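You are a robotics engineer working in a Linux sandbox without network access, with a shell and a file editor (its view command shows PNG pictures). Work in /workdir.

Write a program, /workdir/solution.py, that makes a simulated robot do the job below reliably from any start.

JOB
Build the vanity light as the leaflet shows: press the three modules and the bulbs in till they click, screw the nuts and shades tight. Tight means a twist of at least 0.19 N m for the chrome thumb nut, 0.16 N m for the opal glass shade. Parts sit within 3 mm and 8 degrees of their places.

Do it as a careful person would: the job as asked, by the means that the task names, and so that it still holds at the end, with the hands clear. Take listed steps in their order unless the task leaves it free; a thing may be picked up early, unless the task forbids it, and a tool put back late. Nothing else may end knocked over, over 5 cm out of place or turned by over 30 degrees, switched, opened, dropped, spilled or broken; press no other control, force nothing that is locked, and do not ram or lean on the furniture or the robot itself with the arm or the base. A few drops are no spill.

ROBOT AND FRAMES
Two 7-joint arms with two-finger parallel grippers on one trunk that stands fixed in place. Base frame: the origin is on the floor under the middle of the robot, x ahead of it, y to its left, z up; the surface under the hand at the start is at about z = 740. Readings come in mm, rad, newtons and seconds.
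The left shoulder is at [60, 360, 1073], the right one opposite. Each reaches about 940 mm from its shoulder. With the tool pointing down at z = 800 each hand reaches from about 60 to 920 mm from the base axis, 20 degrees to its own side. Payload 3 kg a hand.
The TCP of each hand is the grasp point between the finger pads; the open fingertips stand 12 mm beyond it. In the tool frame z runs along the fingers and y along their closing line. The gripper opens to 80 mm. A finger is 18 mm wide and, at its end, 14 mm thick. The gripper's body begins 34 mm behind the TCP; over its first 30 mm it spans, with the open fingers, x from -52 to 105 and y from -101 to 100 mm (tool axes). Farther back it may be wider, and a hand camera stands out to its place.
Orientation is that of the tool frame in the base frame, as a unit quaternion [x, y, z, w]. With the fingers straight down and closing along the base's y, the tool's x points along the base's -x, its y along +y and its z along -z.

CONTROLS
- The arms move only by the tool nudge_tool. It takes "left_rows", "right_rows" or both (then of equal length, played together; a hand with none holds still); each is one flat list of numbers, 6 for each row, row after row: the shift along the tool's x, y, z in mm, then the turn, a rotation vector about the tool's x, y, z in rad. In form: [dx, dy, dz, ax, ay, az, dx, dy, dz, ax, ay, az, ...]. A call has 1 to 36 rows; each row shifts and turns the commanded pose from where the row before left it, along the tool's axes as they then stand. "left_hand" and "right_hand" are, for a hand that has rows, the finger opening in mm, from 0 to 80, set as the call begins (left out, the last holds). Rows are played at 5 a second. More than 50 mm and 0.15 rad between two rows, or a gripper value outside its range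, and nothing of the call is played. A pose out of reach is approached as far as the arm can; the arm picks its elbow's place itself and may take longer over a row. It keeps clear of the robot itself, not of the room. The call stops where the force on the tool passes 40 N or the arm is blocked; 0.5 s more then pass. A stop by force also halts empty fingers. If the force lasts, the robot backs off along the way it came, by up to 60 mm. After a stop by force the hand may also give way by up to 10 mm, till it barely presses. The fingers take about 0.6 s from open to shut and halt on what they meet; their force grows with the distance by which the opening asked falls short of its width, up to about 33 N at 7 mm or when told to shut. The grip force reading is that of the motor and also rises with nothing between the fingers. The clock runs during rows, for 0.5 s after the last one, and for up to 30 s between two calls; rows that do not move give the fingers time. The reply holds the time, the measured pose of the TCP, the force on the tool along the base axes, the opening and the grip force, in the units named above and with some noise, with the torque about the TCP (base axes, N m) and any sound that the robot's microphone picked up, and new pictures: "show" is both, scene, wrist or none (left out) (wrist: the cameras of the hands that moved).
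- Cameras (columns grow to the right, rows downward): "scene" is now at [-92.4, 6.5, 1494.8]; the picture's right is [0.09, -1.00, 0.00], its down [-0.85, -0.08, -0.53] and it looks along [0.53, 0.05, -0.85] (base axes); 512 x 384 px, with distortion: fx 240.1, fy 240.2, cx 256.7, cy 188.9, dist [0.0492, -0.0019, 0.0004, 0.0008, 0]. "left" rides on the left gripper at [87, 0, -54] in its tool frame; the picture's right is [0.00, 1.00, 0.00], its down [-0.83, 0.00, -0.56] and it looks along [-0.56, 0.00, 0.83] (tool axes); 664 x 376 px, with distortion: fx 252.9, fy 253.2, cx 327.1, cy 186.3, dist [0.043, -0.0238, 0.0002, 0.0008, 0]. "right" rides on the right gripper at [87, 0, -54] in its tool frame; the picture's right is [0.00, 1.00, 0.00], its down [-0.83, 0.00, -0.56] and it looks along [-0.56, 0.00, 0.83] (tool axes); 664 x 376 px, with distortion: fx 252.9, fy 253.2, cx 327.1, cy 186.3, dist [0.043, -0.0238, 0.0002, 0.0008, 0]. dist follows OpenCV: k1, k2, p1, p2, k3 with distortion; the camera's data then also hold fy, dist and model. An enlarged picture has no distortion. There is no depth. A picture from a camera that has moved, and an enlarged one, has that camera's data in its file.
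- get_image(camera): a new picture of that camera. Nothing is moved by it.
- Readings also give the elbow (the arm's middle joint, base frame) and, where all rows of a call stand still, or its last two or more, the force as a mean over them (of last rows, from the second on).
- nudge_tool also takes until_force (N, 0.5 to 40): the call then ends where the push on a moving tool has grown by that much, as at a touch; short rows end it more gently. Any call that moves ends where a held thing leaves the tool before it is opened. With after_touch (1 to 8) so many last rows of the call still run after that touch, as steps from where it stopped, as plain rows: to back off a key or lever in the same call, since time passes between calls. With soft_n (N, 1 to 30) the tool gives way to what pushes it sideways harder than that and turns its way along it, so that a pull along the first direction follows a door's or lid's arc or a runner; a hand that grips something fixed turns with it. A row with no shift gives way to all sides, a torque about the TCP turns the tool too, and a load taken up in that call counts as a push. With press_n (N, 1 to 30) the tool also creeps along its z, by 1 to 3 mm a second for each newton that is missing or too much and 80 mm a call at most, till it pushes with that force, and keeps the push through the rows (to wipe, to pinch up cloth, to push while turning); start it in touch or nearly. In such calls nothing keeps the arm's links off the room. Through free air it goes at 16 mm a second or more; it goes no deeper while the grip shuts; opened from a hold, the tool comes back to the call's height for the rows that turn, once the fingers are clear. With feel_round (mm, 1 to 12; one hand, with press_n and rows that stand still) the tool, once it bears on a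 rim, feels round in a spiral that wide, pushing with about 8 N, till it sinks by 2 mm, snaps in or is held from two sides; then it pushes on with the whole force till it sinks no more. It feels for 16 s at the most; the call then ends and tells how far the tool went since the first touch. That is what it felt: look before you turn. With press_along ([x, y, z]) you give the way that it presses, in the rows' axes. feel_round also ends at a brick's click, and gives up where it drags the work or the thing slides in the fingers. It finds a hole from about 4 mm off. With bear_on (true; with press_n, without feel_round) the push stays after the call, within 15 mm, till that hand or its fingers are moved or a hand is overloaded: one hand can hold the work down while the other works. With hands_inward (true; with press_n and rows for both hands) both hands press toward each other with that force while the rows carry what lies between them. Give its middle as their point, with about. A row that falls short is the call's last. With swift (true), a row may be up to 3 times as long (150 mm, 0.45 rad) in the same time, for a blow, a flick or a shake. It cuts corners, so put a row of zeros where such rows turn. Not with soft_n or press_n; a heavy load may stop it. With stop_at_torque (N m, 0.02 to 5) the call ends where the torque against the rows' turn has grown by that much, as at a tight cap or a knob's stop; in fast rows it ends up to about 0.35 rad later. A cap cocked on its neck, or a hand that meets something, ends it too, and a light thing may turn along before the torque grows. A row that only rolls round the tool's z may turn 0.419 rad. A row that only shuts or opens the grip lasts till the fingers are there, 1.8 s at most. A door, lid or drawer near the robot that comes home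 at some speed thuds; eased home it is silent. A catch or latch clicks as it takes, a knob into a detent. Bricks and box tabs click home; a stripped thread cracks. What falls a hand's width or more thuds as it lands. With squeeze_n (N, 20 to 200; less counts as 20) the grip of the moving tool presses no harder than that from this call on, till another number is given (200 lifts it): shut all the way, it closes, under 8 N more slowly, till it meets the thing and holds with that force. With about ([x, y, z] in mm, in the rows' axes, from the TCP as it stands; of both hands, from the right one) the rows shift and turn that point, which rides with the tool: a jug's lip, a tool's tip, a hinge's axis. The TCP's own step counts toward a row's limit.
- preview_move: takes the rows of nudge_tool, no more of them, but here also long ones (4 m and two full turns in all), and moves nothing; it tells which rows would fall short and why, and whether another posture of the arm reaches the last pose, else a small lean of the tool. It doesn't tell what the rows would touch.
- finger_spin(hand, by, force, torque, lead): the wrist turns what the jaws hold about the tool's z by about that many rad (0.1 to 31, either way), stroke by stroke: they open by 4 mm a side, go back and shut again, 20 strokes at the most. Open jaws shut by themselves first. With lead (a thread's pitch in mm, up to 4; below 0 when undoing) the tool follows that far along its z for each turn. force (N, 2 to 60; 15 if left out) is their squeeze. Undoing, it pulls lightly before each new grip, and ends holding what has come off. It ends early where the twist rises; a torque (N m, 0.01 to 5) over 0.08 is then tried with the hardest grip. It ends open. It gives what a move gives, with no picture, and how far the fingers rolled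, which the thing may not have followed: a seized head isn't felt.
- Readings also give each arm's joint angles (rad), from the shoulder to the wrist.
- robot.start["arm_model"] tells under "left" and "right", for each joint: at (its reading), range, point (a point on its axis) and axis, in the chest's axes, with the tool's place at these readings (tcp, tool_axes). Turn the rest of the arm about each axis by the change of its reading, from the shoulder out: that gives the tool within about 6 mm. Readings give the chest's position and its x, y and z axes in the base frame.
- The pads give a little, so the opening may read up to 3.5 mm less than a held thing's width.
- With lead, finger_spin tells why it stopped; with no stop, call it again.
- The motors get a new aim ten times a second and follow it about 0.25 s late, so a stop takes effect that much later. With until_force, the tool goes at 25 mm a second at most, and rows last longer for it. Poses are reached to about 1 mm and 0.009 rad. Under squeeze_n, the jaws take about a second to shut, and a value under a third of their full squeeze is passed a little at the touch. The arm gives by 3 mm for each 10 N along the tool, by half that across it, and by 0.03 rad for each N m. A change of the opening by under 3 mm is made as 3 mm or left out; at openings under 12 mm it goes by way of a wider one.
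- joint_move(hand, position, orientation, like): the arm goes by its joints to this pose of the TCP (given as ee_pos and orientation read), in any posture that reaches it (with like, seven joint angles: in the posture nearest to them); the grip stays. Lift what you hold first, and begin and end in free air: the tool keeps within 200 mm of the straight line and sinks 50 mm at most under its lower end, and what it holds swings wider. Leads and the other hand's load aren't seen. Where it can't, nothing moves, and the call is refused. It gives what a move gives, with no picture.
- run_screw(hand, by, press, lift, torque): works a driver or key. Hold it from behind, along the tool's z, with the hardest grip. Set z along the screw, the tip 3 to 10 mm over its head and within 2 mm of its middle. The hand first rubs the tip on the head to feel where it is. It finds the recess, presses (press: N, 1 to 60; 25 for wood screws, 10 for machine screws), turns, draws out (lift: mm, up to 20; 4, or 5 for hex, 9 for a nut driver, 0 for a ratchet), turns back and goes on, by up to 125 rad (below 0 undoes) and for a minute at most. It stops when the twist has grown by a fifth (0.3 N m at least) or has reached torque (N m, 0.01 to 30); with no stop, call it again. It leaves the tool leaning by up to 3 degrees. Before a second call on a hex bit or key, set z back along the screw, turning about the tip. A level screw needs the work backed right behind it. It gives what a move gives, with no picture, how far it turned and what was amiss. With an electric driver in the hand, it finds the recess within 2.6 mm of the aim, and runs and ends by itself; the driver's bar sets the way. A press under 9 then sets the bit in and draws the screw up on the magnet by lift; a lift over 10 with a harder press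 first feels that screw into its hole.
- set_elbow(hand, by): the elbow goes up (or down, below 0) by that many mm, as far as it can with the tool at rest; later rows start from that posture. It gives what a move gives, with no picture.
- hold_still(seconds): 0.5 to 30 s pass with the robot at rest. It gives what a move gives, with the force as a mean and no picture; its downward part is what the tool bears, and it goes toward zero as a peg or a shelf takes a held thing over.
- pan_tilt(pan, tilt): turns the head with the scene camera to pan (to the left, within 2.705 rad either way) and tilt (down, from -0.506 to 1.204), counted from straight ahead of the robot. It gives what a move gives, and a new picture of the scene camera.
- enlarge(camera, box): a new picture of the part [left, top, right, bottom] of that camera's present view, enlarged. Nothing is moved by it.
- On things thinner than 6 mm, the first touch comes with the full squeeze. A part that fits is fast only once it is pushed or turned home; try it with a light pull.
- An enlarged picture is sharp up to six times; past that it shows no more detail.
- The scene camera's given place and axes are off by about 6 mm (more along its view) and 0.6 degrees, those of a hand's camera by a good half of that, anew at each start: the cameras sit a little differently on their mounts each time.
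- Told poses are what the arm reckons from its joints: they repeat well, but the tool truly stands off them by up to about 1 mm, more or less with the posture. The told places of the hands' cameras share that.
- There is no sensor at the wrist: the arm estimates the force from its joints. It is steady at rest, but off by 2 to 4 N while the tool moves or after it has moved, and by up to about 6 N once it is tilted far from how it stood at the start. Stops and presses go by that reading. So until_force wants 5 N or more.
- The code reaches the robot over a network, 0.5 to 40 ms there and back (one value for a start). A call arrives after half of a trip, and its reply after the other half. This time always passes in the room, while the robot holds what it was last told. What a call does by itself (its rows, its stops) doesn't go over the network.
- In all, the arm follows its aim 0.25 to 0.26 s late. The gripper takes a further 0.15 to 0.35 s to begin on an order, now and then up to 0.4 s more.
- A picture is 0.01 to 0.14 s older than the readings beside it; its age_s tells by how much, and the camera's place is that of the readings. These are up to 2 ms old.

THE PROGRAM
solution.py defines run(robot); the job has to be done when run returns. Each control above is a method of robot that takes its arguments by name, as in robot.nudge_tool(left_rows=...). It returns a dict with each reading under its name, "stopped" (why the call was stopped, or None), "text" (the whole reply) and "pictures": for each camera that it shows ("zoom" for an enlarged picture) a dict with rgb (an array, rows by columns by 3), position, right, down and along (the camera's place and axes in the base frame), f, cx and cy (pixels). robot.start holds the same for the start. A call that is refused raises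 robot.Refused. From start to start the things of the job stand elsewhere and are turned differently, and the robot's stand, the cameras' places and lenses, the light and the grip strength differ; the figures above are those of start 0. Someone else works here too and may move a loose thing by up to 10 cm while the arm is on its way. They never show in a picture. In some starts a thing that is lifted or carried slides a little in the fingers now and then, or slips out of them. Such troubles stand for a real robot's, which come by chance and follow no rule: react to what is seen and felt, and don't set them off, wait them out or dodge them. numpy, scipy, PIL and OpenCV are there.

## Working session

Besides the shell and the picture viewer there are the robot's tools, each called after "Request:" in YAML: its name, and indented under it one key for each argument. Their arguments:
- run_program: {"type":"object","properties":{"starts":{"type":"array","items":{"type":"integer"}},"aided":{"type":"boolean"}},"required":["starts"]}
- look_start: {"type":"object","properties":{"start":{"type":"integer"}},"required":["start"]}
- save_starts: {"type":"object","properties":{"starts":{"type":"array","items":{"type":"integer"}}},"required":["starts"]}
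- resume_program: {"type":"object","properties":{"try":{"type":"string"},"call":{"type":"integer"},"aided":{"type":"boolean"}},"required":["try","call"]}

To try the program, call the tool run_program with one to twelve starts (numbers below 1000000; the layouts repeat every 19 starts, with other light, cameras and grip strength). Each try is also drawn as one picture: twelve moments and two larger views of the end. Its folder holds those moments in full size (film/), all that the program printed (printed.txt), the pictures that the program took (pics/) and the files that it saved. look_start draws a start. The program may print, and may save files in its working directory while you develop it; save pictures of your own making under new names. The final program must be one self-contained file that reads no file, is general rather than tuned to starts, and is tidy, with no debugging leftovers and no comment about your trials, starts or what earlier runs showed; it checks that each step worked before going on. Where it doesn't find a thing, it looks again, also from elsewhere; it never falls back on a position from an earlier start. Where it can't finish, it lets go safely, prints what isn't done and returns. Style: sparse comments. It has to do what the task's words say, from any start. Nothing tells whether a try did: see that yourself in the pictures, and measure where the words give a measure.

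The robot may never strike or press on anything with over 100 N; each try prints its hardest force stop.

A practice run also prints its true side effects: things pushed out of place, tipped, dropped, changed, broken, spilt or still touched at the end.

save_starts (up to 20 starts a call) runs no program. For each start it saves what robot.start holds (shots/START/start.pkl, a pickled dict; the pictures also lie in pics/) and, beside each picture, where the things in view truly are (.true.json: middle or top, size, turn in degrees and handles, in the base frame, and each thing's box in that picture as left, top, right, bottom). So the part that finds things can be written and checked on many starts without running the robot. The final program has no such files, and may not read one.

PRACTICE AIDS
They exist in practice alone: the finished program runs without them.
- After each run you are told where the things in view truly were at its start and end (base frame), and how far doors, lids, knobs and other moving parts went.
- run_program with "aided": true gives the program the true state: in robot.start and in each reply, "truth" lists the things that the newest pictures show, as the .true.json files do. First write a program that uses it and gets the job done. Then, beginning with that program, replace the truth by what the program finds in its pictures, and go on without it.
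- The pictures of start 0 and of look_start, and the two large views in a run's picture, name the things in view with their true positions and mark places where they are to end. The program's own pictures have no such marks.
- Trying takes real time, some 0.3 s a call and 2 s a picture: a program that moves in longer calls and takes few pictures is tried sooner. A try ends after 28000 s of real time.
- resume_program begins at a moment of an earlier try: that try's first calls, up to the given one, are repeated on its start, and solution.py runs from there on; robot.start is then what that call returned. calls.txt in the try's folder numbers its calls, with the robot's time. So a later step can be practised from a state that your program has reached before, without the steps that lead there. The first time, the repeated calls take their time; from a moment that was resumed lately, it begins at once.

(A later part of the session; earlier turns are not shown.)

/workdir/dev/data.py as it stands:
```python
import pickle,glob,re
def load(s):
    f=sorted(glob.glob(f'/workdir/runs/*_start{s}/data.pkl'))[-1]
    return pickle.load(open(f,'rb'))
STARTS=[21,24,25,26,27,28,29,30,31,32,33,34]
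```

```bash
cd /workdir/dev && cat p5_job.py p3_bench.py
```

```text
# ---------------------------------------------------------------- the job

RING_TOP = COVER_TOP + 8
BULB_TOP = SOCKET_TOP + 46
THREADS = {"nut": (1.0, 6, 0.19), "shade": (2.0, 3, 0.16)}  # pitch, turns, twist in N m


class Job(Cell):
    def __init__(self, robot):
        super().__init__(robot)
        self.open_sockets = list(SOCKETS)

    def arms_for(self, along, z):
        point = self.bench.lamp.point(along, z)
        return [arm for arm in self.arms if arm.ease(Pose(point, bearing(point - arm.shoulder))) > 10]

    def line_up(self, arm, along, z, turns, first_contact, clear=SOCKET_TOP + 14):
        """Lowers the held part onto its seat till it touches. Returns the pose in which it would sit home."""
        lamp = self.bench.lamp
        seats = [way for turned in turns
                 for way in arm.ways(Pose(lamp.point(along, z), lamp.yaw + turned).by_point(arm.load.offset))]
        seats.sort(key=lambda seat: abs(seat.yaw - arm.pose.yaw) - 3 * min(arm.ease(seat), 40))
        above = clear - z + np.ptp(arm.load.points[:, 2]) / 2
        seat = self.travel(arm, [seat.raised(above) for seat in seats]).raised(-above)
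        arm.sounds.clear()
        for height, step in ((first_contact + 10, 5), (first_contact + 6, 2), (first_contact + 3, 2), (-4, 2)):
            if arm.creep(seat.raised(height), step):
                break
        return seat

    @staticmethod
    def shortfall(arm, seat):
        return arm.actual.pos[2] - seat.pos[2]

    def feel_into(self, arm, seat, slack):
        """Makes sure that the held part has entered its seat to within slack of home."""
        for radius in (3, 5):
            if self.shortfall(arm, seat) > slack:
                arm.feel(radius, 10)
        return self.shortfall(arm, seat) <= slack

    def click_in(self, arm, seat, slack):
        self.feel_into(arm, seat, slack)
        if not (arm.clicked or arm.press()):
            arm.feel(4, 10)
            if not (arm.clicked or arm.press()):
                if not arm.creep(arm.pose.raised(14), 1, 6):
                    raise Trouble(f"the {arm.load.thing.kind} did not click")
                arm.creep(seat.raised(-3), 1)
                arm.press()
        self.let_go(arm)

    def probe(self, arm, point, opening):
        """The height at which the fingertips meet something when they come down on a point."""
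        pose = Pose(point + UP * FINGERTIP, arm.pose.yaw)
        arm.go(pose.at(max(arm.pose.pos[2], pose.pos[2] + 36)), opening=opening, rest=3)
        arm.creep(pose.raised(6)) or arm.creep(pose.raised(-10), 2)
        height = arm.actual.pos[2] - FINGERTIP
        arm.go(arm.pose.raised(36), step=15)
        return height

    def screw_tight(self, arm, seat):
        kind = arm.load.thing.kind
        lead, turns, needed = THREADS[kind]
        if not self.feel_into(arm, seat, lead * turns + 4):
            raise Trouble(f"the {kind} did not find its thread")
        to_go, met = 2 * math.pi * turns + 1, 0.0
        while met < needed + 0.09 and to_go > -25:
            angle, resisted = arm.spin(float(np.clip(to_go, 3, 25)), lead, needed + 0.06)
            to_go -= max(angle, 3)
            z = seat.pos[2] + lead * max(to_go, 0) / (2 * math.pi)
            if not -1 < arm.actual.pos[2] - z < 3:
                arm.go(arm.pose.at(z + 1))
            if resisted or to_go <= 0:
                met = max(met, arm.wring(needed + 0.09))
        arm.go(arm.pose.raised(30), step=15)
        if met < needed + 0.03:
            raise Trouble(f"the {kind} did not come tight")

    def fit_module(self, kind):
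        along, z = MODULE_PLACES[kind], TABLE + 8 + MODULES[kind][2] / 2
        arm = self.fetch(kind, partial(self.grips, arms=self.arms_for(along, z + 14), turns=(0, 180)))
        self.measure_lamp(arm, along, self.open_sockets)
        self.click_in(arm, self.line_up(arm, along, z, (0, 180), 5), 2.8)

    def fit_cover(self):
        arm = self.fetch("cover", partial(self.grips, arms=self.arms_for(0, COVER_TOP), turns=(0, 180)),
                         partial(self.measure_lamp, along=0, sockets=self.open_sockets))
        seat = self.line_up(arm, 0, COVER_TOP - 15, (0, 180), 22)
        if not self.feel_into(arm, seat, 6):
            raise Trouble("the cover did not go over the sockets")
        arm.press(10)
        self.let_go(arm)
        self.bench.covered = True

    def fit_nut(self, along):
        z = COVER_TOP + 8
        arm = self.fetch("nut", partial(self.grips, arms=self.arms_for(along, z + 6), turns=ANY_TURN))
        self.measure_lamp(arm, along, self.open_sockets)
        self.screw_tight(arm, self.line_up(arm, along, z, (-90, 90), 15))
        if abs(self.probe(arm, self.bench.lamp.point(along, z + 8), 0) - z - 8) > 2.5:
            raise Trouble("the nut does not sit on the cover")
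        self.bench.posts.append((along, 13, z + 8))

    def fit_ring(self, along):
        arm = self.fetch("ring", partial(self.grips, arms=self.arms_for(along, RING_TOP), turns=ANY_TURN))
        self.measure_lamp(arm, along, self.open_sockets)
        self.line_up(arm, along, RING_TOP - 4, (-90, 90), 22)
        self.let_go(arm, 14)
        if abs(self.probe(arm, self.bench.lamp.point(along, RING_TOP), 33) - RING_TOP) > 3:
            raise Trouble("the ring does not lie on the cover")
        self.bench.posts.append((along, 22, RING_TOP))

    def hand_over(self, giver):
        """Passes a bulb to the other hand, which takes it by its tip. Returns that arm."""
        taker, load, relief = self.other(giver), giver.load, self.bench.relief()
        hand = hand_points(40)
        lamp = self.bench.lamp
        poses = [Pose(at_height(lamp.pos - (back, 0.5 * lamp.pos[1], 0), z), -90 * giver.side, 45)
                 for z in (850, 880, 920) for back in (150, 190, 230)]
        poses = [p for p in poses if all(
            arm.ease(q) > 30 and relief.clearance(q.world(hand), 24) > 10
            for arm, q in ((giver, p), (taker, replace(p, yaw=-p.yaw))))]
        meeting = self.travel(giver, [replace(p, tilt=-35) for p in poses])
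        view = giver.snap(giver.actual.world(load.offset + (19, 0, 0)), 3.6, show_load=True)
        offset, pitch, roll, match = measure_bulb(view, giver.actual, load)
        giver.go(replace(meeting, tilt=45))
        pos, axes = giver.sensed()
        middle, axes = pos + axes @ offset, axes @ turn([0, pitch, 0]) @ turn([roll, 0, 0])
        along, yaw = axes[:, 0], -meeting.yaw
        grip = Pose(middle - along * max(19, offset[0] + 25), yaw,
                    math.degrees(math.atan2(along @ heading(yaw), -along[2])))
        self.travel(taker, [grip.by_point((0, 0, 90))], 34, alone=False)
        if any(taker.creep(grip.by_point((0, 0, back))) for back in (30, 8, 0)):
            taker.go(grip.by_point((0, 0, 90)))
            raise Trouble("the hands met")
        pos, tool = taker.sensed()
        taker.grip(0)
        if abs(taker.gap - 15) > 2.5:
            taker.grip(34)
            taker.go(grip.by_point((0, 0, 90)))
            raise Trouble("the second hand missed the bulb")
        taker.load = Load(load.thing, (middle - pos) @ tool * (1, 0, 1), tool.T @ axes, taker.gap)
        giver.load = None
        giver.grip(34)
        giver.go(giver.pose.by_point((0, 0, 110)), step=25)
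        return taker

    def fit_bulb(self, along):
        z = SOCKET_TOP + 19
        givers = [self.other(arm) for arm in self.arms_for(along, z + 19)]
        arm = self.hand_over(self.fetch("bulb", partial(self.grips, arms=givers, turns=(180,), ahead=-8)))
        self.measure_lamp(arm, along, self.open_sockets)
        tab = bearing(arm.load.axes[:, 2] * (-1, 1, 1))
        self.click_in(arm, self.line_up(arm, along, z, (-tab, 180 - tab), 9), 4)
        self.bench.posts.append((along, 9, BULB_TOP))

    def fit_shade(self, along):
        z = RING_TOP + 42
        arm = self.fetch("shade", partial(self.grips, arms=self.arms_for(along, z + 33), turns=ANY_TURN))
        self.measure_lamp(arm, along, self.open_sockets)
        self.screw_tight(arm, self.line_up(arm, along, z, (-90, 90), 14, BULB_TOP + 12))
        self.bench.posts.append((along, 27, z + 43))
        if abs(self.probe(arm, self.bench.lamp.point(along, z + 42.5), 40) - z - 42.5) > 2.5:
            raise Trouble("the shade does not sit on its ring")
        self.open_sockets.remove(along)

    def steps(self):
        steps = [(kind, partial(self.fit_module, kind)) for kind in MODULES] + [("cover", self.fit_cover)]
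        for kind, fit_one, places in (("nut", self.fit_nut, STUDS), ("ring", self.fit_ring, SOCKETS),
                                      ("bulb", self.fit_bulb, SOCKETS), ("shade", self.fit_shade, SOCKETS)):
            steps += [(kind, partial(fit_one, along)) for along in places]
        return steps

    def attempt(self, step, tries=6):
        for _ in range(tries):
            try:
                self.recover()
                step()
                return True
            except Trouble as trouble:
                print(f"{trouble}; trying again")
        return False

    def build(self):
        steps = self.steps()
        while steps and self.attempt(steps[0][1]):
            self.bench.wanted[steps.pop(0)[0]] -= 1
        self.attempt(lambda: [self.park(arm) for arm in self.arms])
        print("not fitted: " + ", ".join(kind for kind, _ in steps) if steps else "the vanity light is built")


def run(robot):
    Job(robot).build()


# ---------------------------------------------------------------- the table

MARGINS = (2, 4, 6, 10, 16, 24)
TENT_SLOPE, TENT_HEIGHT = 3.2, 275


def disc_kernel(radius):
    size = 2 * round(radius / CELL) + 1
    return cv2.getStructuringElement(cv2.MORPH_ELLIPSE, (size, size))


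def morph(mask, operation, radius):
    return cv2.morphologyEx(np.uint8(mask), operation, disc_kernel(radius)) > 0


def cell_index(points):
    return tuple(np.clip(cell_of(points).round().astype(int), 0, np.array(GRID) - 1).T)


def footprint(points):
    mask = np.zeros(GRID, np.uint8)
    cv2.fillConvexPoly(mask, hull(cell_of(points)[:, ::-1]).round().astype(np.int32), 1)
    return mask > 0


class Relief:
    """The heights of all that stands on the table, grown sideways by several margins."""

    def __init__(self, heights):
        self.heights = heights
        self.grown = {margin: cv2.dilate(heights, disc_kernel(margin)) for margin in MARGINS}

    def clearance(self, points, margin):
        heights = self.grown[margin][cell_index(points)]
        return float(np.min(points[:, 2] - TABLE - heights - (heights > 0) * min(margin / 2, 6)))

    def room(self, points):
        """The widest margin that the points keep."""
        kept = 0
        for margin in MARGINS:
            if self.clearance(points, margin) < 1:
                break
            kept = margin
        return kept


class Bench:
    """What is known of the table: the lamp, the loose parts, and the heights of everything else."""

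    def __init__(self):
        self.lamp, self.covered = None, False
        self.posts = [(along, 13, SOCKET_TOP) for along in SOCKETS] + [(along, 4, STUD_TOP) for along in STUDS]
        self.things, self.wanted = [], {kind: COUNTS.get(kind, 1) for kind in FORMS if kind not in ("base", "lamp")}
        self.top, self.stale = np.zeros(GRID, bool), True
        self.clutter, self.tall = np.zeros(GRID, np.float32), np.zeros(GRID, bool)

    def lamp_blocks(self, margin=0.0):
        if self.lamp is None:
            return []
        slabs = [(220, 35, TABLE + 6), (210, 28, COVER_TOP) if self.covered else (130, 18, TABLE + 28)]
        shapes = [block((-a - margin, a + margin), (-b - margin, b + margin), (TABLE, top)) for a, b, top in slabs]
        shapes += [lathe((TABLE, r + margin), (top, r + margin)) + (along, 0, 0) for along, r, top in self.posts]
        return [shape @ turn([0, 0, self.lamp.yaw]).T + at_height(self.lamp.pos, 0) for shape in shapes]

    def relief(self, without=None):
        depth = np.cumsum(cv2.dilate(np.uint8(self.tall), np.ones((1, 41), np.uint8)), 0, np.float32) * CELL
        tent = np.minimum(15 + TENT_SLOPE * depth, TENT_HEIGHT)
        heights = np.where(self.tall, tent, self.clutter)
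        for body in self.lamp_blocks() + [t.body() for t in self.things if t is not without]:
            heights = np.maximum(heights, footprint(body) * np.float32(body[:, 2].max() - TABLE))
        return Relief(heights)

    def read_view(self, view):
        """The cells that a view shows as bare, as oak rack, as taken by something unknown, or hides by known things."""
        unknown = view.valid.copy()
        for body in self.lamp_blocks(4) + [t.body(4) for t in self.things]:
            view.fill(unknown, body, 0)
        unknown *= cv2.GaussianBlur(view.glaring * (1 - unknown), (0, 0), 16) < 0.02
        images = (view.map("table") * view.valid, view.map("oak") * unknown,
                  (1 - view.map("table")) * unknown, view.valid - unknown)
        return [view.flat(image, TABLE + 2) > 0.6 for image in images]

    @staticmethod
    def levels(oak, taken):
        oak = morph(morph(oak, cv2.MORPH_OPEN, 2), cv2.MORPH_CLOSE, 7)
        unknown = morph(taken & ~morph(oak, cv2.MORPH_DILATE, 4), cv2.MORPH_OPEN, 4)
        return np.float32(np.select([unknown, morph(oak, cv2.MORPH_ERODE, 10), oak], [55, 26, 5.5], 0))

    def chart(self, views):
        """Maps the whole table from views that cover it."""
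        bare, oak, taken, _ = np.any([self.read_view(view) for view in views], 0)
        self.top = footprint(np.argwhere(morph(bare, cv2.MORPH_OPEN, 10)) * CELL + CORNER)
        self.clutter = self.levels(oak & ~bare, taken & ~bare) * morph(self.top, cv2.MORPH_ERODE, 8)
        _, labels = cv2.connectedComponents(np.uint8(self.clutter > 50))
        wide = morph(self.clutter > 50, cv2.MORPH_OPEN, 44)
        self.tall = np.isin(labels, labels[wide]) & morph(wide, cv2.MORPH_DILATE, 100)

    def refresh(self, view, point, radius):
        """Maps the table anew around a point."""
        bare, oak, taken, known = self.read_view(view)
        near = footprint(lathe((0, radius)) + point) & morph(self.top, cv2.MORPH_ERODE, 8)
        near &= ~morph(self.tall, cv2.MORPH_DILATE, 4) & (bare | oak | taken | known)
        self.clutter[near] = self.levels(oak, taken)[near]

    def gap_to_lamp(self, thing):
        local = np.abs((thing.pos - self.lamp.pos) @ turn([0, 0, self.lamp.yaw]))
        return math.hypot(max(local[0] - SOCKETS[-1], 0), local[1])

    def bears(self, points):
        return bool(self.top[cell_index(points)].all())

    def free_for(self, thing):
        """Whether a sighting can be a loose part: on the table, and not a piece of something known."""
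        if not self.top[cell_index(thing.body())].any() or self.tall[cell_index(thing.pos)]:
            return False
        return not any(other.covers(thing.pos, 3) for other in [self.lamp] + self.things)

    def list_things(self, views):
        self.things = []
        for kind, count in self.wanted.items():
            seen = [thing for view in views for thing in detect(view, kind)] if count else []
            seen.sort(key=lambda thing: -thing.score)
            for thing in seen:
                if len(self.of_kind(kind)) < count and thing.score > 0.45 and self.free_for(thing):
                    self.things.append(thing)

    def of_kind(self, kind):
        return [thing for thing in self.things if thing.kind == kind]

    def forget(self, thing):
        self.things = [other for other in self.things if other is not thing]

    def note(self, view, kind, point, radius):
        """Replaces the parts of a kind around a point by those that the view shows; returns the nearest."""
        stale = [t for t in self.of_kind(kind) if span(t.pos, point) < radius]
        self.things = [t for t in self.things if t not in stale]
        found = []
        for thing in detect(view, kind):
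            if thing.score > 0.45 and span(thing.pos, point) < radius and self.free_for(thing):
                thing.failures = sum(t.failures for t in stale if span(t.pos, thing.pos) < 25)
                self.things.append(thing)
                found.append(thing)
        return min(found, key=lambda thing: span(thing.pos, point), default=None)

    def blotches(self):
        """The middles of small things that are seen but not recognised."""
        _, _, stats, middles = cv2.connectedComponentsWithStats(np.uint8(self.clutter > 50))
        areas = stats[:, cv2.CC_STAT_AREA] * CELL ** 2
        return [cell_place(i, j, TABLE + 10) for (j, i), area in zip(middles, areas) if 150 < area < 9000]

    def free_places(self, relief, thing):
        """Places to put a thing down, the handiest first."""
        space = cv2.distanceTransform(np.uint8(relief.heights == 0), cv2.DIST_L2, 3) * CELL
        edge = cv2.distanceTransform(np.uint8(self.top), cv2.DIST_L2, 3) * CELL
        radius = min(thing.form.size[0] / 2, 45)
        places = []
        for i, j in product(range(0, GRID[0], 15), range(0, GRID[1], 15)):
            if space[i, j] > radius + 18 and edge[i, j] > radius + 40:
                place = cell_place(i, j, TABLE)
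                cost = 0.2 * span(place, thing.pos) + 0.1 * span(place, self.lamp.pos)
                places.append((cost - min(space[i, j], 80) - 0.5 * min(edge[i, j], 130), place))
        return [place for _, place in sorted(places, key=lambda entry: entry[0])]
```

```bash
cd /workdir/dev && cat p1_vision.py
```

```text
# ---------------------------------------------------------------- shapes

def block(xs, ys, zs):
    return np.array([(x, y, z) for x in xs for y in ys for z in zs], float)


def solid(xs, ys, zs, pitch=14.0):
    return block(*(np.linspace(a, b, math.ceil(abs(b - a) / pitch) + 1) for a, b in (xs, ys, zs)))


def box(length, width, height):
    return block((-length / 2, length / 2), (-width / 2, width / 2), (-height / 2, height / 2))


def lathe(*profile, axis=2):
    """Points on a body of revolution, from (place along the axis, radius) pairs."""
    a = np.linspace(0, 2 * np.pi, 36, endpoint=False)
    rings = [np.c_[r * np.cos(a), r * np.sin(a), np.full(a.size, h)] for h, r in profile]
    return np.roll(np.vstack(rings), axis - 2, axis=1)


@dataclass(frozen=True, eq=False)
class Form:
    """One way in which a part rests on the table, with its x along its length."""
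    kind: str
    rest: str
    size: tuple
    colour: str
    pieces: tuple
    period: float = 180.0
    lift: float = 0.0

    @cached_property
    def body(self):
        if self.period:
            return solid(*((-s / 2, s / 2) for s in self.size))
        return lathe(*((z, self.size[0] / 2) for z in (-self.size[2] / 2, self.size[2] / 2)))


MODULES = {"dimmer": (44, 30, 20), "fuse": (34, 16, 20), "terminal": (30, 24, 18)}
MODULE_PLACES = {"dimmer": 42.0, "fuse": -42.0, "terminal": -108.0}
STUDS = (-75.0, 75.0)
SOCKETS = (-150.0, 0.0, 150.0)
SOCKET_TOP = TABLE + 57
STUD_TOP = TABLE + 51
COVER_TOP = TABLE + 36

BULB = (lathe((-27.2, 2.5), (-24.3, 6.9), (-22, 7.85), (7, 7.85), axis=0),
        lathe((6.6, 8.45), (18.3, 8.45), axis=0),
        block((18, 27.2), (-2.3, 2.3), (-6.6, 6.6)))
GLASS = ((-42.5, 27), (31, 27), (37.5, 24.3))
COLLAR = ((37, 19.5), (42.5, 19.5))
RING = lathe((-4, 22), (4, 22))


def lid(length, width, height):
    return box(length, width, height)[1::2]


def module_forms(kind, colour, shape):
    length, width, height = MODULES[kind]
    sizes = {"flat": (length, width, height), "side": (length, height, width),
             "end": (width, height, length)}
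    return [Form(kind, rest, size, colour, (shape(*size),)) for rest, size in sizes.items()]


FORMS = {
    "base": [Form("base", "flat", (440, 70, 6), "white", (box(440, 70, 6),))],
    "lamp": [Form("lamp", "flat", (440, 70, 6), "grey",
                  (np.vstack([lid(440, 70, 6), block((-210, 210), (-28, 28), (33,))]),))],
    "cover": [Form("cover", "flat", (420, 56, 30), "grey", (lid(420, 56, 30),))],
    "shade": [Form("shade", "side", (85, 54, 54), "pale", (lathe(*GLASS, axis=0), lathe(*COLLAR, axis=0)), 360),
              Form("shade", "flat", (54, 54, 85), "pale",
                   (lathe(*[(-h, r) for h, r in GLASS]),), 0)],
    "bulb": [Form("bulb", "side", (54, 16.6, 16.6), "bulb", BULB, 360)],
    "ring": [Form("ring", "flat", (44, 44, 8), "black", (RING,), 0, lift) for lift in (9, 0)],
    "terminal": module_forms("terminal", "blue", box),
    "fuse": module_forms("fuse", "red", box),
    "dimmer": module_forms("dimmer", "grey", lid),
    "nut": [Form("nut", "flat", (26, 26, 16), "grey", (lathe((5, 11), (7, 8)),), 0)],
}
COUNTS = {"shade": 3, "bulb": 3, "ring": 3, "nut": 2}


@dataclass(eq=False)
class Thing:
    form: Form
    pos: np.ndarray
    yaw: float
    score: float = 0.0
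    face_up: bool = True
    failures: int = 0

    @property
    def kind(self):
        return self.form.kind

    @property
    def top(self):
        return self.pos[2] + self.form.size[2] / 2

    def body(self, margin=0.0):
        grown = 1 + 2 * margin / np.array(self.form.size)
        return self.form.body * grown @ turn([0, 0, self.yaw]).T + self.pos

    def point(self, along, z):
        return at_height(self.pos + along * heading(self.yaw), z)

    def covers(self, point, margin=0.0):
        local = np.abs((np.asarray(point) - self.pos) @ turn([0, 0, self.yaw]))
        return bool(np.all(local[:2] < np.array(self.form.size[:2]) / 2 + margin))


# ---------------------------------------------------------------- pictures

CELL = 2.0
CORNER = np.array([100.0, -800.0])
GRID = (500, 800)


def cell_of(points):
    return (np.asarray(points)[..., :2] - CORNER) / CELL


def cell_place(i, j, z):
    return np.array([CORNER[0] + i * CELL, CORNER[1] + j * CELL, z])


def sample(image, pixels):
    uv = np.asarray(pixels, np.float32).reshape(-1, pixels.shape[-2], 2)
    return cv2.remap(image, uv, None, cv2.INTER_LINEAR).reshape(pixels.shape[:-1])


def hull(pixels):
    return cv2.convexHull(np.asarray(pixels, np.float32))


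class View:
    """A picture with its camera, and its colours taken relative to the green table."""

    def __init__(self, picture, mount, green=None):
        u, _, vt = np.linalg.svd(np.c_[picture["right"], picture["down"], picture["along"]])
        self.told = np.array(picture["position"], float), u @ vt
        self.f = float(picture["f"])
        self.centre = np.array([picture["cx"], picture["cy"]], float)
        self.remount(mount)
        rgb = cv2.GaussianBlur(picture["rgb"].astype(np.float32), (0, 0), 0.7)
        r, g, b = np.moveaxis(np.log(rgb + 4), 2, 0)
        tones = np.dstack([r - g, b - g, g])
        if green is None:
            table = (tones[..., 0] < -0.15) & (tones[..., 1] < -0.05) & (tones[..., 1] > -0.5)
        else:
            table = np.abs(tones[..., :2] - green[:2]).max(2) < 0.09
        self.green = np.median(tones[table], 0) if table.mean() > 0.05 or green is None else green
        self.red, self.blue, self.light = np.moveaxis(tones - self.green, 2, 0)
        self.glaring = np.float32(rgb.min(2) > 235)
        self.valid = np.zeros(g.shape, np.float32)
        self.valid[2:-2, 2:-2] = 1
        self.maps = {}

    def remount(self, mount):
        position, axes = self.told
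        self.eye = position + axes @ mount[:3]
        self.axes = axes @ turn(mount[3:])

    def pixel(self, points):
        d = (points - self.eye) @ self.axes
        return d[..., :2] / np.maximum(d[..., 2:], 1) * self.f + self.centre

    def ground(self, pixels, z):
        xy = (np.asarray(pixels, float) - self.centre) / self.f
        rays = xy @ self.axes[:, :2].T + self.axes[:, 2]
        return self.eye + rays * (z - self.eye[2]) / np.minimum(rays[..., 2:], -0.05)

    def scale(self, point):
        return self.f / max((point - self.eye) @ self.axes[:, 2], 1)

    def fill(self, image, points, value):
        polygon = hull(np.clip(self.pixel(points), -5000, 5000))
        cv2.fillConvexPoly(image, polygon.round().astype(np.int32), value)

    def hide(self, points):
        self.fill(self.valid, points, 0)

    def map(self, name):
        """How well each pixel fits a colour, from 0 to 1."""
        if name not in self.maps:
            self.maps[name] = self.paint(name).astype(np.float32)
        return self.maps[name]

    def paint(self, name):
        r, b, light = self.red, self.blue, self.light
        if name == "table":
            return ramp(np.hypot(r, b), 0.24, 0.08)
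        if name == "grey":
            return ramp(r, 0.08, 0.27) * ramp(r, 0.62, 0.48) * ramp(b, -0.15, -0.03) * ramp(b, 0.45, 0.32)
        if name == "white":
            return self.map("grey") * ramp(light, -0.3, 0.0)
        if name == "bright":
            return self.map("grey") * ramp(light, -0.4, 0.8)
        if name == "pale":
            return ramp(r, 0.05, 0.2) * ramp(r, 0.62, 0.48) * ramp(b, -0.2, -0.08) * ramp(b, 0.45, 0.32)
        if name == "yellow":
            return ramp(b, 0.15, -0.35) * ramp(r, 0.2, 0.3)
        if name == "bulb":
            return (ramp(r, 0.07, 0.25) * ramp(r, 0.8, 0.68) * ramp(b, 0.45, 0.32) * ramp(light, -0.6, -0.3)
                    * (1 - self.map("oak")))
        if name == "black":
            return np.maximum(self.map("grey") * ramp(light, -0.05, -0.35), ramp(light, -0.85, -1.2))
        if name == "oak":
            return ramp(r, 0.42, 0.54) * ramp(r, 1.0, 0.85) * ramp(b, -0.03, -0.13) * ramp(light, 0.55, 0.3)
        if name == "red":
            glare = ramp(r, 0.46, 0.6) * ramp(b, -0.06, 0.02) * ramp(light, -0.3, 0.0)
            return np.maximum(ramp(r, 0.3, 0.75) * ramp(b + 0.2 * r, 0.0, 0.12) * ramp(light, 0.1, -0.2), glare)
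        return np.maximum(ramp(b - r, 0.12, 0.4), ramp(b - 0.3 * r, 0.06, 0.18) * ramp(light, -0.2, 0.1))

    def flat(self, image, z):
        """The image as it falls on the plane at height z, on the map's grid."""
        h, w = image.shape
        pixels = np.float32([(0, 0), (w, 0), (w, h / 2), (0, h / 2)])
        places = self.ground(pixels, z)
        warp = cv2.getPerspectiveTransform(pixels, np.float32(cell_of(places)[:, ::-1]))
        blur = 0.35 * CELL * self.scale(places.mean(0))
        return cv2.warpPerspective(cv2.GaussianBlur(image, (0, 0), blur), warp, GRID[::-1])


def outline(view, pieces, rotation, origin, spacing):
    """Points on the silhouette of a union of convex pieces, with their normals in the picture."""
    pixels = [view.pixel(piece @ rotation.T + origin).astype(np.float32) for piece in pieces]
    orders = [cv2.convexHull(p, returnPoints=False).ravel() for p in pixels]
    points, normals = [], []
    for k, (piece, uv, order) in enumerate(zip(pieces, pixels, orders)):
        a, b = piece[order], piece[np.roll(order, -1)]
        edges = uv[np.roll(order, -1)] - uv[order]
        lengths = np.linalg.norm(edges, axis=1) + 1e-6
        ends = np.cumsum(lengths)
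        steps = np.arange(spacing / 2, ends[-1], max(spacing, ends[-1] / 400))
        e = np.searchsorted(ends, steps)
        share = ((ends[e] - steps) / lengths[e])[:, None]
        on = a[e] * share + b[e] * (1 - share)
        normal = np.c_[edges[e, 1], -edges[e, 0]] / lengths[e, None]
        free = np.ones(len(on), bool)
        for m, other in enumerate(pixels):
            if m != k:
                probes = view.pixel(on @ rotation.T + origin) + normal
                polygon = other[orders[m]]
                free &= [cv2.pointPolygonTest(polygon, (float(u), float(v)), False) < 0 for u, v in probes]
        points.append(on[free])
        normals.append(normal[free])
    return np.vstack(points), np.vstack(normals)


def fit(view, shapes, place, guess, bands, slack=10.0):
    """Moves silhouettes onto the edges of their colours.

    shapes are (colour, pieces) pairs; place(parameters) gives their rotation and origin.
    Returns the parameters and, for each shape, the shares of its edge that fit and that show.
    """
    x = np.array(guess, float)
    prior = np.diag(0.3 / np.broadcast_to(slack, x.shape))
    for band in bands:
        rotation, origin = place(x)
        rows, misses, shares = [], [], []
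        for colour, pieces in shapes:
            scale = view.scale(pieces[0].mean(0) @ rotation.T + origin)
            reach = max(band * scale, 3.0)
            points, normals = outline(view, pieces, rotation, origin, max(2.0, scale))
            uv = view.pixel(points @ rotation.T + origin)
            probes = uv[:, None] + normals[:, None] * np.linspace(-reach, reach, 16)[:, None]
            seen = sample(view.valid, probes).min(1) > 0.5
            profile = sample(view.map(colour), probes)
            inside, outside = profile[:, :8].max(1), profile[:, 8:].min(1)
            contrast = np.clip(inside - outside, 0, 1) * seen
            profile[:, :8] = np.maximum.accumulate(profile[:, 7::-1], 1)[:, ::-1]
            profile[:, 8:] = np.minimum.accumulate(profile[:, 8:], 1)
            level = (profile - outside[:, None]) / np.maximum(inside - outside, 0.05)[:, None]
            miss = (2 * np.clip(level, 0, 1).mean(1) - 1) * reach * 16 / 15 / scale
            weight = contrast ** 2 / np.sqrt(1 + (3 * miss * scale / reach) ** 2)
            slopes = []
            for step in np.eye(x.size) * 0.1:
                moved, shifted = place(x + step)
                slopes.append(((view.pixel(points @ moved.T + shifted) - uv) * normals).sum(1) / 0.1 / scale)
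            rows.append(np.array(slopes).T * weight[:, None])
            misses.append(miss * weight)
            good = contrast * ramp(np.abs(miss) * scale / reach, 0.8, 0.3)
            shares.append((good.sum() / max(seen.sum(), 1), seen.mean()))
        x += np.linalg.lstsq(np.vstack(rows + [prior]),
                             np.concatenate(misses + [prior @ (guess - x)]), rcond=None)[0]
    return x, np.array(shares)


def share_inside(view, colour, pieces, rotation, origin, but=()):
    mask = np.zeros(view.valid.shape, np.uint8)
    for group, value in ((pieces, 1), (but, 0)):
        for piece in group:
            view.fill(mask, piece @ rotation.T + origin, value)
    inside = (mask > 0) & (view.valid > 0)
    return float(view.map(colour)[inside].mean()) if inside.any() else 0.0


def resting(z):
    return lambda x: (turn([0, 0, x[2]]), np.array([x[0], x[1], z]))


def settle(view, form, pos, yaw, bands=(8, 6, 5, 3, 3, 2, 1.5, 1.2)):
    """Fits a form that rests near pos and judges how well the picture bears it out."""
    z = TABLE + form.lift + form.size[2] / 2
    x, shares = fit(view, [(form.colour, form.pieces)], resting(z), [pos[0], pos[1], yaw], bands, (10, 10, 30))
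    rotation, origin = resting(z)(x)
    points, normals = outline(view, form.pieces, rotation, origin, 2.0)
    around = view.pixel(points @ rotation.T + origin) + normals * 5 * view.scale(origin)
    on_table = sample(view.map("table"), around).sum() / max(sample(view.valid, around).sum(), 1)

    def inside(colour, *pieces):
        return share_inside(view, colour, pieces, rotation, origin)

    if form.kind == "base":
        filled = inside("white", block((-215, -180), (-30, 30), (3,)), block((180, 215), (-30, 30), (3,)))
        filled *= ramp(inside("white", block((-170, 170), (-15, 15), (3,))), 0.6, 0.4)
    elif form.kind == "ring":
        filled = ramp(inside("black", *form.pieces), 0.4, 0.6) * ramp(inside("black", lathe((0, 8))), 0.85, 0.6)
        filled *= (inside("oak", lathe((-4, 36))) > 0.03) == (form.lift > 0)
    elif form.kind == "bulb":
        filled = inside("bulb", *form.pieces)
        filled *= ramp(inside("yellow", BULB[0] * (0.8, 0.7, 0.7)) - inside("yellow", BULB[1] * (1, 0.7, 0.7)), 0, 0.15)
    elif form.kind == "shade" and form.rest == "side":
        glass = form.pieces[0] * (0.96, 0.9, 0.9)
        blotches = share_inside(view, "table", [glass], rotation, origin, [form.pieces[1] * (1, 1.15, 1.15)])
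        filled = inside("pale", glass) * (0.5 + 0.5 * ramp(blotches, 0.03, 0.005))
    elif form.kind == "dimmer":
        filled = inside("grey", *form.pieces) * ramp(inside("black", *form.pieces), 0.25, 0.55)
    elif form.kind == "nut":
        filled = inside("grey", *form.pieces) * ramp(inside("black", *form.pieces), 0.8, 0.5)
    else:
        filled = ramp(inside(form.colour, *form.pieces), 0.25, 0.65)
    whole = ramp(shares[0, 1], *((0.3, 0.8) if form.size[0] > 200 else (0.55, 0.95)))
    return Thing(form, origin, wrap(x[2]), float(shares[0, 0] * filled * whole * ramp(on_table, 0.15, 0.4)))


def stencil(form, yaw):
    """The cells that a form fills, and those around it."""
    length, width = np.array(form.size[:2]) * (0.85 if form.kind in ("nut", "bulb") else 1)
    n = int(math.hypot(length, width) / 2 / CELL) + 7
    i, j = np.mgrid[-n:n + 1, -n:n + 1] * CELL
    c, s, _ = heading(yaw)
    u, v = np.abs(i * c + j * s), np.abs(j * c - i * s)
    out = np.maximum(u - length / 2, v - width / 2) if form.period else np.hypot(u, v) - length / 2
    inner, outer = out < -1, (out > 3) & (out < 11)
    if form.kind in ("base", "ring"):
        hole = (u < 172) & (v < 22) if form.kind == "base" else np.hypot(u, v) < 12
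        inner, outer = inner & ~hole, outer | hole
    return [np.float32(m / m.sum()) for m in (inner, outer)]


def detect(view, kind):
    """Things of one kind that the view shows, best first."""
    forms = FORMS[kind]
    first = forms[0]
    z = TABLE + first.lift + first.size[2] * (1 if kind in ("cover", "base", "lamp", "nut", "dimmer") else 0.5)
    valid = view.flat(view.valid, z)
    colour = view.flat(view.map(first.colour) * view.valid, z)
    if colour.sum() < 20:
        return []
    j0, i0, w, h = cv2.boundingRect(np.uint8(valid > 0.5))
    valid, colour = valid[i0:i0 + h, j0:j0 + w], colour[i0:i0 + h, j0:j0 + w]
    yaws = np.arange(0, 180, 3 if first.size[0] > 200 else 20) if first.period else [0]
    scores = []
    for yaw in yaws:
        (inner, seen), (outer, around) = [
            [cv2.filter2D(image, -1, k, borderType=cv2.BORDER_CONSTANT) for image in (colour, valid)]
            for k in stencil(first, yaw)]
        scores.append(inner / np.maximum(seen, 0.8) - outer / np.maximum(around, 0.3))
    best, which = np.max(scores, 0), np.argmax(scores, 0)
    found = []
    for _ in range(2 * COUNTS.get(kind, 1) + 2):
        i, j = np.unravel_index(best.argmax(), best.shape)
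        if best[i, j] < 0.25:
            break
        cv2.circle(best, (int(j), int(i)), int(max(first.size[0] * 0.6, 22) / CELL), 0, -1)
        pos, yaw = cell_place(i0 + i, j0 + j, z), yaws[which[i, j]]
        tries = [settle(view, form, pos, yaw + extra) for form in forms
                 for extra in ((0,) if not form.period or form.size[0] > 200 else
                               (0, 180) if form.period == 360 else (0, 45, 90, 135))]
        thing = max(tries, key=lambda t: t.score)
        if thing.score > 0.35 and all(span(thing.pos, t.pos) > 12 for t in found):
            found.append(thing)
    return sorted(found, key=lambda t: -t.score)


def find_disc(view, guess, reach=9.0):
    """The white top of the socket near guess, or None."""
    disc = lathe((0, 11.5))
    steps = np.arange(-reach, reach + 0.1, 1.5)
    centres = guess + block(steps, steps, (0,))
    inner, outer = (view.pixel(centres[:, None] + disc * k) for k in (0.85, 1.12))
    white = view.map("bright") * view.valid
    start = centres[np.argmax((sample(white, inner) - sample(white, outer) * 1.0).mean(1))]
    x, shares = fit(view, [("bright", (disc,))], lambda x: (np.eye(3), at_height(x, guess[2])),
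                    start[:2], (2, 1.5, 1, 0.8))
    return at_height(x, guess[2]) if shares[0, 0] > 0.25 and shares[0, 1] > 0.7 else None


def calibrate(views, base):
    """The camera's true seat on the hand and the base's place, from the socket tops in several views."""
    x = np.r_[np.zeros(6), base.pos[:2], base.yaw, 0]

    def socket(x, along):
        return at_height(x[6:8], SOCKET_TOP + x[9]) + along * heading(x[8])

    def misses(x, sights):
        out = [x[:3] / 30, x[3:6] / 3, [x[9] / 3]]
        for view in views:
            view.remount(x[:6])
        for view, along, pixel in sights:
            out.append((view.ground(pixel, SOCKET_TOP + x[9]) - socket(x, along))[:2])
        return np.concatenate(out)

    for reach in (15, 4.5, 3):
        discs = [(view, along, find_disc(view, socket(x, along), reach)) for view in views for along in SOCKETS]
        sights = [(view, along, view.pixel(disc)) for view, along, disc in discs if disc is not None]
        x = least_squares(misses, x, args=(sights,), loss="soft_l1", f_scale=0.3).x
    errors = np.linalg.norm(misses(x, sights)[7:].reshape(-1, 2), axis=1)
    if (errors < 0.8).sum() < 8:
        raise Trouble("the sockets were not seen well enough to calibrate the camera")
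    return x[:6], replace(base, pos=at_height(x[6:8], base.pos[2]), yaw=x[8])


def red_frame(views, base):
    """How much red the views show where the fuse's frame would be."""
    frame = [block((-20, 20), (-11, 11), (0,))]
    return sum(share_inside(view, "red", frame, turn([0, 0, base.yaw]), base.point(MODULE_PLACES["fuse"], TABLE + 12))
               for view in views)


def print_on(view, centre, across, up):
    """How much print stands out on a face."""
    u, v = np.meshgrid(np.linspace(-0.8, 0.8, 60), np.linspace(-0.6, 0.6, 24))
    light = sample(view.light, view.pixel(centre + u[..., None] * across + v[..., None] * up))
    return np.percentile(light, 95) - np.percentile(light, 35)


def measure_bulb(view, pose, load):
    """A held bulb's middle, pitch and roll about the tool's x."""
    def place(x):
        return pose.axes @ turn([0, x[2], 0]) @ turn([x[3], 0, 0]), pose.world(np.array([x[0], x[4], x[1]]))

    fits = [fit(view, [("bulb", BULB)], place, [load.offset[0], load.offset[2], 0, roll, 0],
                (3, 2, 1.5, 1, 0.7, 0.5), (3, 2, 4, 40, 1)) for roll in range(-75, 100, 30)]
    x, shares = max(fits, key=lambda f: f[1][0, 0])
    return np.array([x[0], 0, x[1]]), x[2], wrap(x[3], 180), shares[0, 0]
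```

```bash
cd /workdir/dev && cat wrap.py build.py ed.py vis.py S L D; ls; ls ../runs | tail -30; ls ../shots | head -50
```

```text
# ======== development wrapper
import pickle, time, traceback, os
np.set_printoptions(precision=1, suppress=True, linewidth=200)
NAME={'base':'base','cover':'cover','ring':'ring','module':'dimmer','carrier':'fuse','block':'terminal','nut':'nut','bulb':'bulb','shade':'shade'}
class G: n=0; t=0; truth=[]; views=[]; f=None; job=None; tag=[]
def log(*a):
    print(f"[{G.n} t{G.t:.0f}]",*a,file=G.f); G.f.flush()
def true(kind,p,far=1e9):
    c=[t for t in G.truth if NAME.get(t['name'].split()[-1])==kind and math.dist(t['centre'],p)<far]
    return min(c,key=lambda t:math.dist(t['centre'],p)) if c else None
class Proxy:
    def __init__(s,r): s._r=r; s.start=r.start; s.Refused=r.Refused
    def __getattr__(s,name):
        def call(**k):
            G.n+=1
            try: r=getattr(s._r,name)(**k)
            except s._r.Refused as e:
                log('  . REFUSED',name,str(e)[:200]); raise
            if 'truth' in r: G.truth=r['truth']['things'] if isinstance(r['truth'],dict) else r['truth']
            if name=='preview_move':
                if 'every row is in reach' not in r['text']: log('  . preview',r['text'][:160].replace('\n',' '))
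            elif name=='enlarge': G.pic=r['pictures']['zoom']
            elif 't' in r:
                G.t=r['t']; h=k.get('hand') or ('left' if 'left_rows' in k else 'right')
                o={a:b for a,b in k.items() if not a.endswith('rows') and a!='hand'}
                x={a:b for a,b in r.items() if not a.startswith(('left_','right_','chest','head','stops so','left joints','right joints','stopped in')) and a not in('t','text','pictures','stopped','truth')}
                log('  .',h[0],name[:6],r[h+'_ee_pos'],'F',r[h+'_force'],'g',r[h+'_finger_gap'],r[h+'_grip_force'],'q',np.array(r[h+'_joint angles'])[[0,1,2,6]],o or '',(r['stopped'] or '')[-70:],x or '')
            return r
        return call
def hook(cls,name,after=None,before=None):
    f=getattr(cls,name)
    def g(*a,**k):
        if before: before(*a,**k)
        G.tag.append(name)
        try: r=f(*a,**k)
        finally: G.tag.pop()
        if after: after(r,*a,**k)
        return r
    setattr(cls,name,g)
def d_thing(t):
    if t is None: return 'NONE'
    s=f"{t.kind} {t.form.rest}{'' if t.face_up else ' DOWN'} {t.pos} yaw {t.yaw:.1f} sc {t.score:.2f}"; u=true(t.kind,t.pos,60)
    return s+(f" err {t.pos-u['centre']} {wrap(t.yaw-u['yaw'],180) if t.form.period else 0:.1f}" if u else '')
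def d_pose(p): return f"{p.pos} y{p.yaw:.0f} t{p.tilt:.0f}"
def a_snap(v,arm,point,zoom,show_load=False):
    l=arm.load
    G.views.append(dict(n=G.n,pic={k:x for k,x in G.pic.items() if k!='rgb'},mount=arm.mount.copy(),green=arm.green,pose=arm.sensed(),gap=arm.gap,tag=list(G.tag),point=np.array(point),truth=G.truth,hand=arm.name,
        load=l and (l.thing.kind,l.thing.form.rest,l.offset,l.axes),lamp=G.job.bench.lamp and (G.job.bench.lamp.pos,G.job.bench.lamp.yaw),jpg=cv2.imencode('.png',G.pic['rgb'])[1] if 0 else None))
    inhand(arm)
def inhand(arm):
    l=arm.load
    if l:
        pos,axes=arm.sensed(); u=true(l.thing.kind,pos+axes@l.offset,40)
        if u:
            e=l.offset-(u['centre']-pos)@axes
            log('  inhand',l.thing.kind,'err',e,'tilt',u['tilt'],'yaw',round(wrap(u['yaw']-arm.actual.yaw,180),1),'SLID' if np.abs(e).max()>2.3 else '')
hook(Arm,'snap',a_snap)
hook(Arm,'unwind',lambda r,arm:log('unwind',arm.name))
hook(Cell,'sight',lambda r,s,arm,*a:log('sight',arm.name,d_thing(r)))
hook(Cell,'choose',lambda p,s,*a:log('plan',p.arm.name,d_pose(p.grip),'open',p.opening,'room',p.room,'ease',round(p.arm.ease(p.grip)),'->',p.place and d_pose(p.place)))
hook(Cell,'pick',lambda r,s,t,p:log('picked',t.kind,'gap',p.arm.gap,p.arm.read('grip_force'),'offset',p.arm.load.offset))
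def a_lamp(r,s,*a,**k):
    l=s.bench.lamp; u=true('base',l.pos); log('lamp',l.pos[:2],round(l.yaw,2),'true',u and (u['centre'],u['yaw']))
hook(Cell,'measure_lamp',a_lamp); hook(Cell,'calibrate',lambda r,s,arm:log('mount',arm.name,arm.mount,s.bench.lamp.pos,s.bench.lamp.yaw))
hook(Cell,'survey',lambda r,s:log('survey','; '.join(f"{t.kind[:3]}{t.pos[:2].astype(int)}{t.score:.2f}" for t in s.bench.things)))
hook(Job,'line_up',lambda seat,s,arm,*a:inhand(arm) or log('touch',arm.name,arm.load.thing.kind,'off',arm.actual.pos-seat.pos,'dyaw',round(arm.actual.yaw-seat.yaw,2),'yaw',round(seat.yaw)))
hook(Arm,'feel',lambda r,arm,*a:log('feel',arm.reply.get(f'the {arm.name} tool went since the first touch'),arm.reply['stopped'],arm.sounds))
hook(Arm,'press',lambda r,arm,*a:log('press',r,arm.actual.pos,arm.sounds))
hook(Arm,'spin',lambda r,arm,*a:log('spin',r,arm.actual.pos,arm.reply['stopped'],arm.reply.get('heard')))
hook(Arm,'wring',lambda r,arm,*a:log('wring',round(r,2),arm.actual.pos,arm.reply.get('heard')))
hook(Job,'probe',lambda r,s,arm,p,o:log('probe',round(r-p[2],1)))
for nm in ('hand_over','read_label','put_down','recover','overview'): hook(Job if nm=='hand_over' else Cell,nm)
def wrapf(name):
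    f=globals()[name]
    def g(*a,**k):
        r=f(*a,**k); log(name,*(np.round(x,2) for x in (r if isinstance(r,tuple) else (r,)))); return r
    globals()[name]=g
wrapf('print_on'); wrapf('measure_bulb')
_attempt=Job.attempt
def attempt(s,step,*a,**k):
    nm=f"{getattr(getattr(step,'func',step),'__name__','')}{getattr(step,'args','')}"
    log('=====',nm,'cpu',round(time.process_time()))
    robots=[a_.robot for a_ in s.arms]
    for a_ in s.arms: a_.robot=None
    try: pickle.dump(s.__dict__ if 0 else dump(s),open(f'state_{G.n}.pkl','wb'))
    except Exception as e: log('nopickle',e)
    for a_,r in zip(s.arms,robots): a_.robot=r
    return _attempt(s,step,*a,**k)
def th2(t): return t and (t.kind,FORMS[t.kind].index(t.form),t.pos,t.yaw,t.score,t.face_up)
def th3(x): return x and Thing(FORMS[x[0]][x[1]],*x[2:])
def dump(s):
    import zlib
    b=dict(s.bench.__dict__); b['lamp']=th2(b['lamp']); b['things']=[th2(t) for t in b['things']]
    return zlib.compress(pickle.dumps(dict(bench=b,arms=[{k:getattr(a,k) for k in('mount','calibrated','green','lens','frame')} for a in s.arms],job={k:v for k,v in s.__dict__.items() if k not in('arms','bench','steps')})))
Job.attempt=attempt
_print=print
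def print(*a,**k):
    if 'file' not in k and G.f: log('PRINT',*a)
    _print(*a,**k)
def run(robot):
    G.f=open('log.txt','w'); p=Proxy(robot)
    try:
        if RESUME:
            import zlib,base64
            st=pickle.loads(zlib.decompress(base64.b64decode(RESUME)))
            p.start=dict(robot.start); p.start['pictures']={h:dict(a['lens'],rgb=np.zeros((*a['frame'][::-1],3))) for h,a in zip(('left','right'),st['arms'])}
            if 'left_ee_pos' not in p.start: p.start.update({k:v for k,v in robot.hold_still(seconds=0.5).items() if k!='pictures'})
        job=G.job=Job(p)
        if RESUME:
            job.bench.__dict__.update(st['bench']); job.bench.lamp=th3(job.bench.lamp); job.bench.things=[th3(t) for t in job.bench.things]; job.__dict__.update(st['job'])
            for a,d in zip(job.arms,st['arms']): a.__dict__.update(d)
        steps=job.steps(); left=dict(job.bench.wanted); keep=[]
        for k,f in reversed(steps):
            if left[k]>0: keep.insert(0,(k,f)); left[k]-=1
        job.steps=lambda:[(k,f) for k,f in keep if not ONLY or k in ONLY]
        if 'EXTRA' in globals(): EXTRA(job)
        job.build()
    except Exception:
        log(traceback.format_exc()[-900:]); _print(traceback.format_exc()[-200:])
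    finally:
        log('END cpu',round(time.process_time())); pickle.dump(G.views,open('views.pkl','wb'))
#!/usr/bin/env python3
"""build.py final | dev [only=a,b] [resume=path] [extra=file]"""
import sys,pickle,base64,os
os.chdir('/workdir/dev')
src=''.join(open(f).read() for f in ('p0_head.py','p1_vision.py','p2_motion.py','p3_bench.py','p4_cell.py','p5_job.py'))
if sys.argv[1]=='dev':
    o=dict(a.split('=') for a in sys.argv[2:])
    src+=open('wrap.py').read()+f"\nONLY={o.get('only','').split(',') if 'only' in o else None}\n"
    src+="RESUME=%r\n"%(base64.b64encode(pickle.load(open(o['resume'],'rb'))).decode() if 'resume' in o else None)
    if 'extra' in o: src+=open(o['extra']).read()
open('/workdir/solution.py','w').write(src); compile(src,'s','exec'); print(len(src.splitlines()),'lines')
def sub(f,a,b):
    f='/workdir/dev/'+f
    s=open(f).read(); assert s.count(a)==1,(f,a,s.count(a)); open(f,'w').write(s.replace(a,b))
import sys; sys.path.insert(0,'/workdir/dev')
exec(''.join(open('/workdir/dev/'+f).read() for f in ('p0_head.py','p1_vision.py','p2_motion.py','p3_bench.py','p4_cell.py','p5_job.py')))
from data import *
from show import sheet
np.set_printoptions(precision=2,suppress=True,linewidth=170)
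def fingers(v,q,gap=80):
    p,R=q['pose']
    for s in (-1,1):
        pts=np.vstack([block((-11,11),(s*(gap/2-2),s*(gap/2+17)),(13.5,-8)),block((-15,15),(s*gap/2,s*(gap/2+32)),(-34,))])
        v.hide(pts@R.T+p)
def mk(q,mount=np.zeros(6)):
    v=View(q,mount); fingers(v,q); return v
def draw(img,v,t,col=(255,0,255)):
    R=turn([0,0,t.yaw]); pts,_=outline(v,t.form.pieces,R,t.pos,3.)
    for u in v.pixel(pts@R.T+t.pos).round().astype(int):
        if 0<=u[0]<img.shape[1] and 0<=u[1]<img.shape[0]: img[u[1],u[0]]=col
    u=v.pixel(t.pos).astype(int); cv2.putText(img,f"{t.kind[:3]} {t.form.rest[0]} {t.score:.2f}",(int(u[0])-20,int(u[1])-14),0,0.4,(255,255,0),1)
NAME={'base':'base','cover':'cover','ring':'ring','module':'dimmer','carrier':'fuse','block':'terminal','nut':'nut','bulb':'bulb','shade':'shade'}
def kind(t): return NAME.get(t['name'].split()[-1])
def mapimg(b):
    h=b.relief().heights; im=np.zeros(GRID+(3,),np.uint8); im[b.top]=(30,70,40)
    im[h>0]=(200,140,60); im[h>7]=(230,230,90); im[h>27]=(120,160,255); im[h>50]=(255,255,255); im[(b.clutter>50)]=(255,60,60); im[b.tall]=(200,0,200)
    return np.ascontiguousarray(im[::-1,::-1])
import glob,pickle,os
def runviews(d):
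    d=d if d.startswith('/') else glob.glob('/workdir/runs/'+d)[0]
    V=pickle.load(open(d+'/views.pkl','rb')); F=sorted(glob.glob(d+'/pics/*_zoom.png'),key=lambda f:int(os.path.basename(f).split('_')[0]))
    F=F[len(F)-len(V):] if len(F)>len(V) else F
    for v,f in zip(V,F): v['file']=f
    return {v['n']:v for v in V}
def rgb(v): return np.ascontiguousarray(cv2.imread(v['file'])[:,:,::-1])
def view(v,show_load=False):
    w=View(dict(v['pic'],rgb=rgb(v)),v['mount'],v['green']); pos,axes=v['pose']; inner=v['gap']/2-(0 if show_load else 2)
    finger=np.vstack([block((-11,11),(inner,inner+19),(13.5,-8)),block((-15,15),(inner,inner+34),(-34,))])
    for p in (finger,finger*(1,-1,1)): w.hide(p@axes.T+pos)
    if v['load'] and not show_load:
        k,r,o,a=v['load']; f=[f for f in FORMS[k] if f.rest==r][0]; w.hide((f.body@a.T+o)@axes.T+pos)
    return w
import zlib
def th3(x): return x and Thing(FORMS[x[0]][x[1]],*x[2:])
def bench_of(path):
    st=pickle.loads(zlib.decompress(pickle.load(open(path,'rb')))); b=Bench(); b.__dict__.update(st['bench']); b.lamp=th3(b.lamp); b.things=[th3(t) for t in b.things]; return b
#!/bin/bash
# S run-prefix : summary of the tries
for d in /workdir/runs/$1_start*; do echo "== $(basename $d)"; grep "PRINT\|SLID\|Traceback\|Error\|REFUSED\|passed its limit\|crack\|thud" $d/log.txt | grep -v "  \. [lr] .*PRINT" | sed 's/; trying again//; s/PRINT //' | cut -c1-130 | awk '{k=substr($0,index($0,"]")+1)} k!=p{print} {p=k}'; done
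#!/bin/bash
# L run [from-pattern] : high-level log
grep -v "  \. " /workdir/runs/$1/log.txt | sed -n "/${2:-.}/,\$p" | sed 's/stopped in row [0-9]* (.* hand): //; s/; the commanded pose.*one//; s/the twist at the wrist //' | cut -c1-${W:-170}
#!/bin/bash
# D run from to : all lines of calls from..to
awk -v a=$2 -v b=$3 '{n=substr($1,2)+0} n>=a&&n<=b' /workdir/runs/$1/log.txt | sed "s/ommanded pose now lies on the row's line, as far along as the tool got/TOUCH/; s/; the commanded pose is now the measured one//; s/nudge_ //; s/the \(left\|right\) tool went since the first touch/went/" | cut -c1-${W:-200}
D
L
S
build.py
c1.py
data.py
e1.py
e10.py
e2.py
e3.py
e4.py
e5.py
e6.py
e7.py
e8.py
e9.py
ed.py
left_cal0.npy
lib0.py
lib1.py
lib2.py
m1.py
m2.py
mont.py
mounts.pkl
p0_head.py
p1_vision.py
p2_motion.py
p3_bench.py
p4_cell.py
p5_job.py
right_cal0.npy
see.py
show.py
t1.py
t2.py
t3.py
t4.py
t5.py
t6.py
t7.py
t8.py
v0.py
vis.py
wrap.py
014_start29
014_start30
014_start31
014_start32
014_start33
014_start34
015_start0
016_start0
016_start1
017_start0
017_start1
017_start2
017_start3
018_start0
018_start1
018_start2
019_start0
020_start0
021_start0
021_start1
021_start2
021_start3
022_start2
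023_start2
024_start0
024_start2
024_start3
024_start4
024_start5
024_start6
0
1
10
11
12
13
14
15
16
17
18
2
3
4
5
6
7
8
9
```

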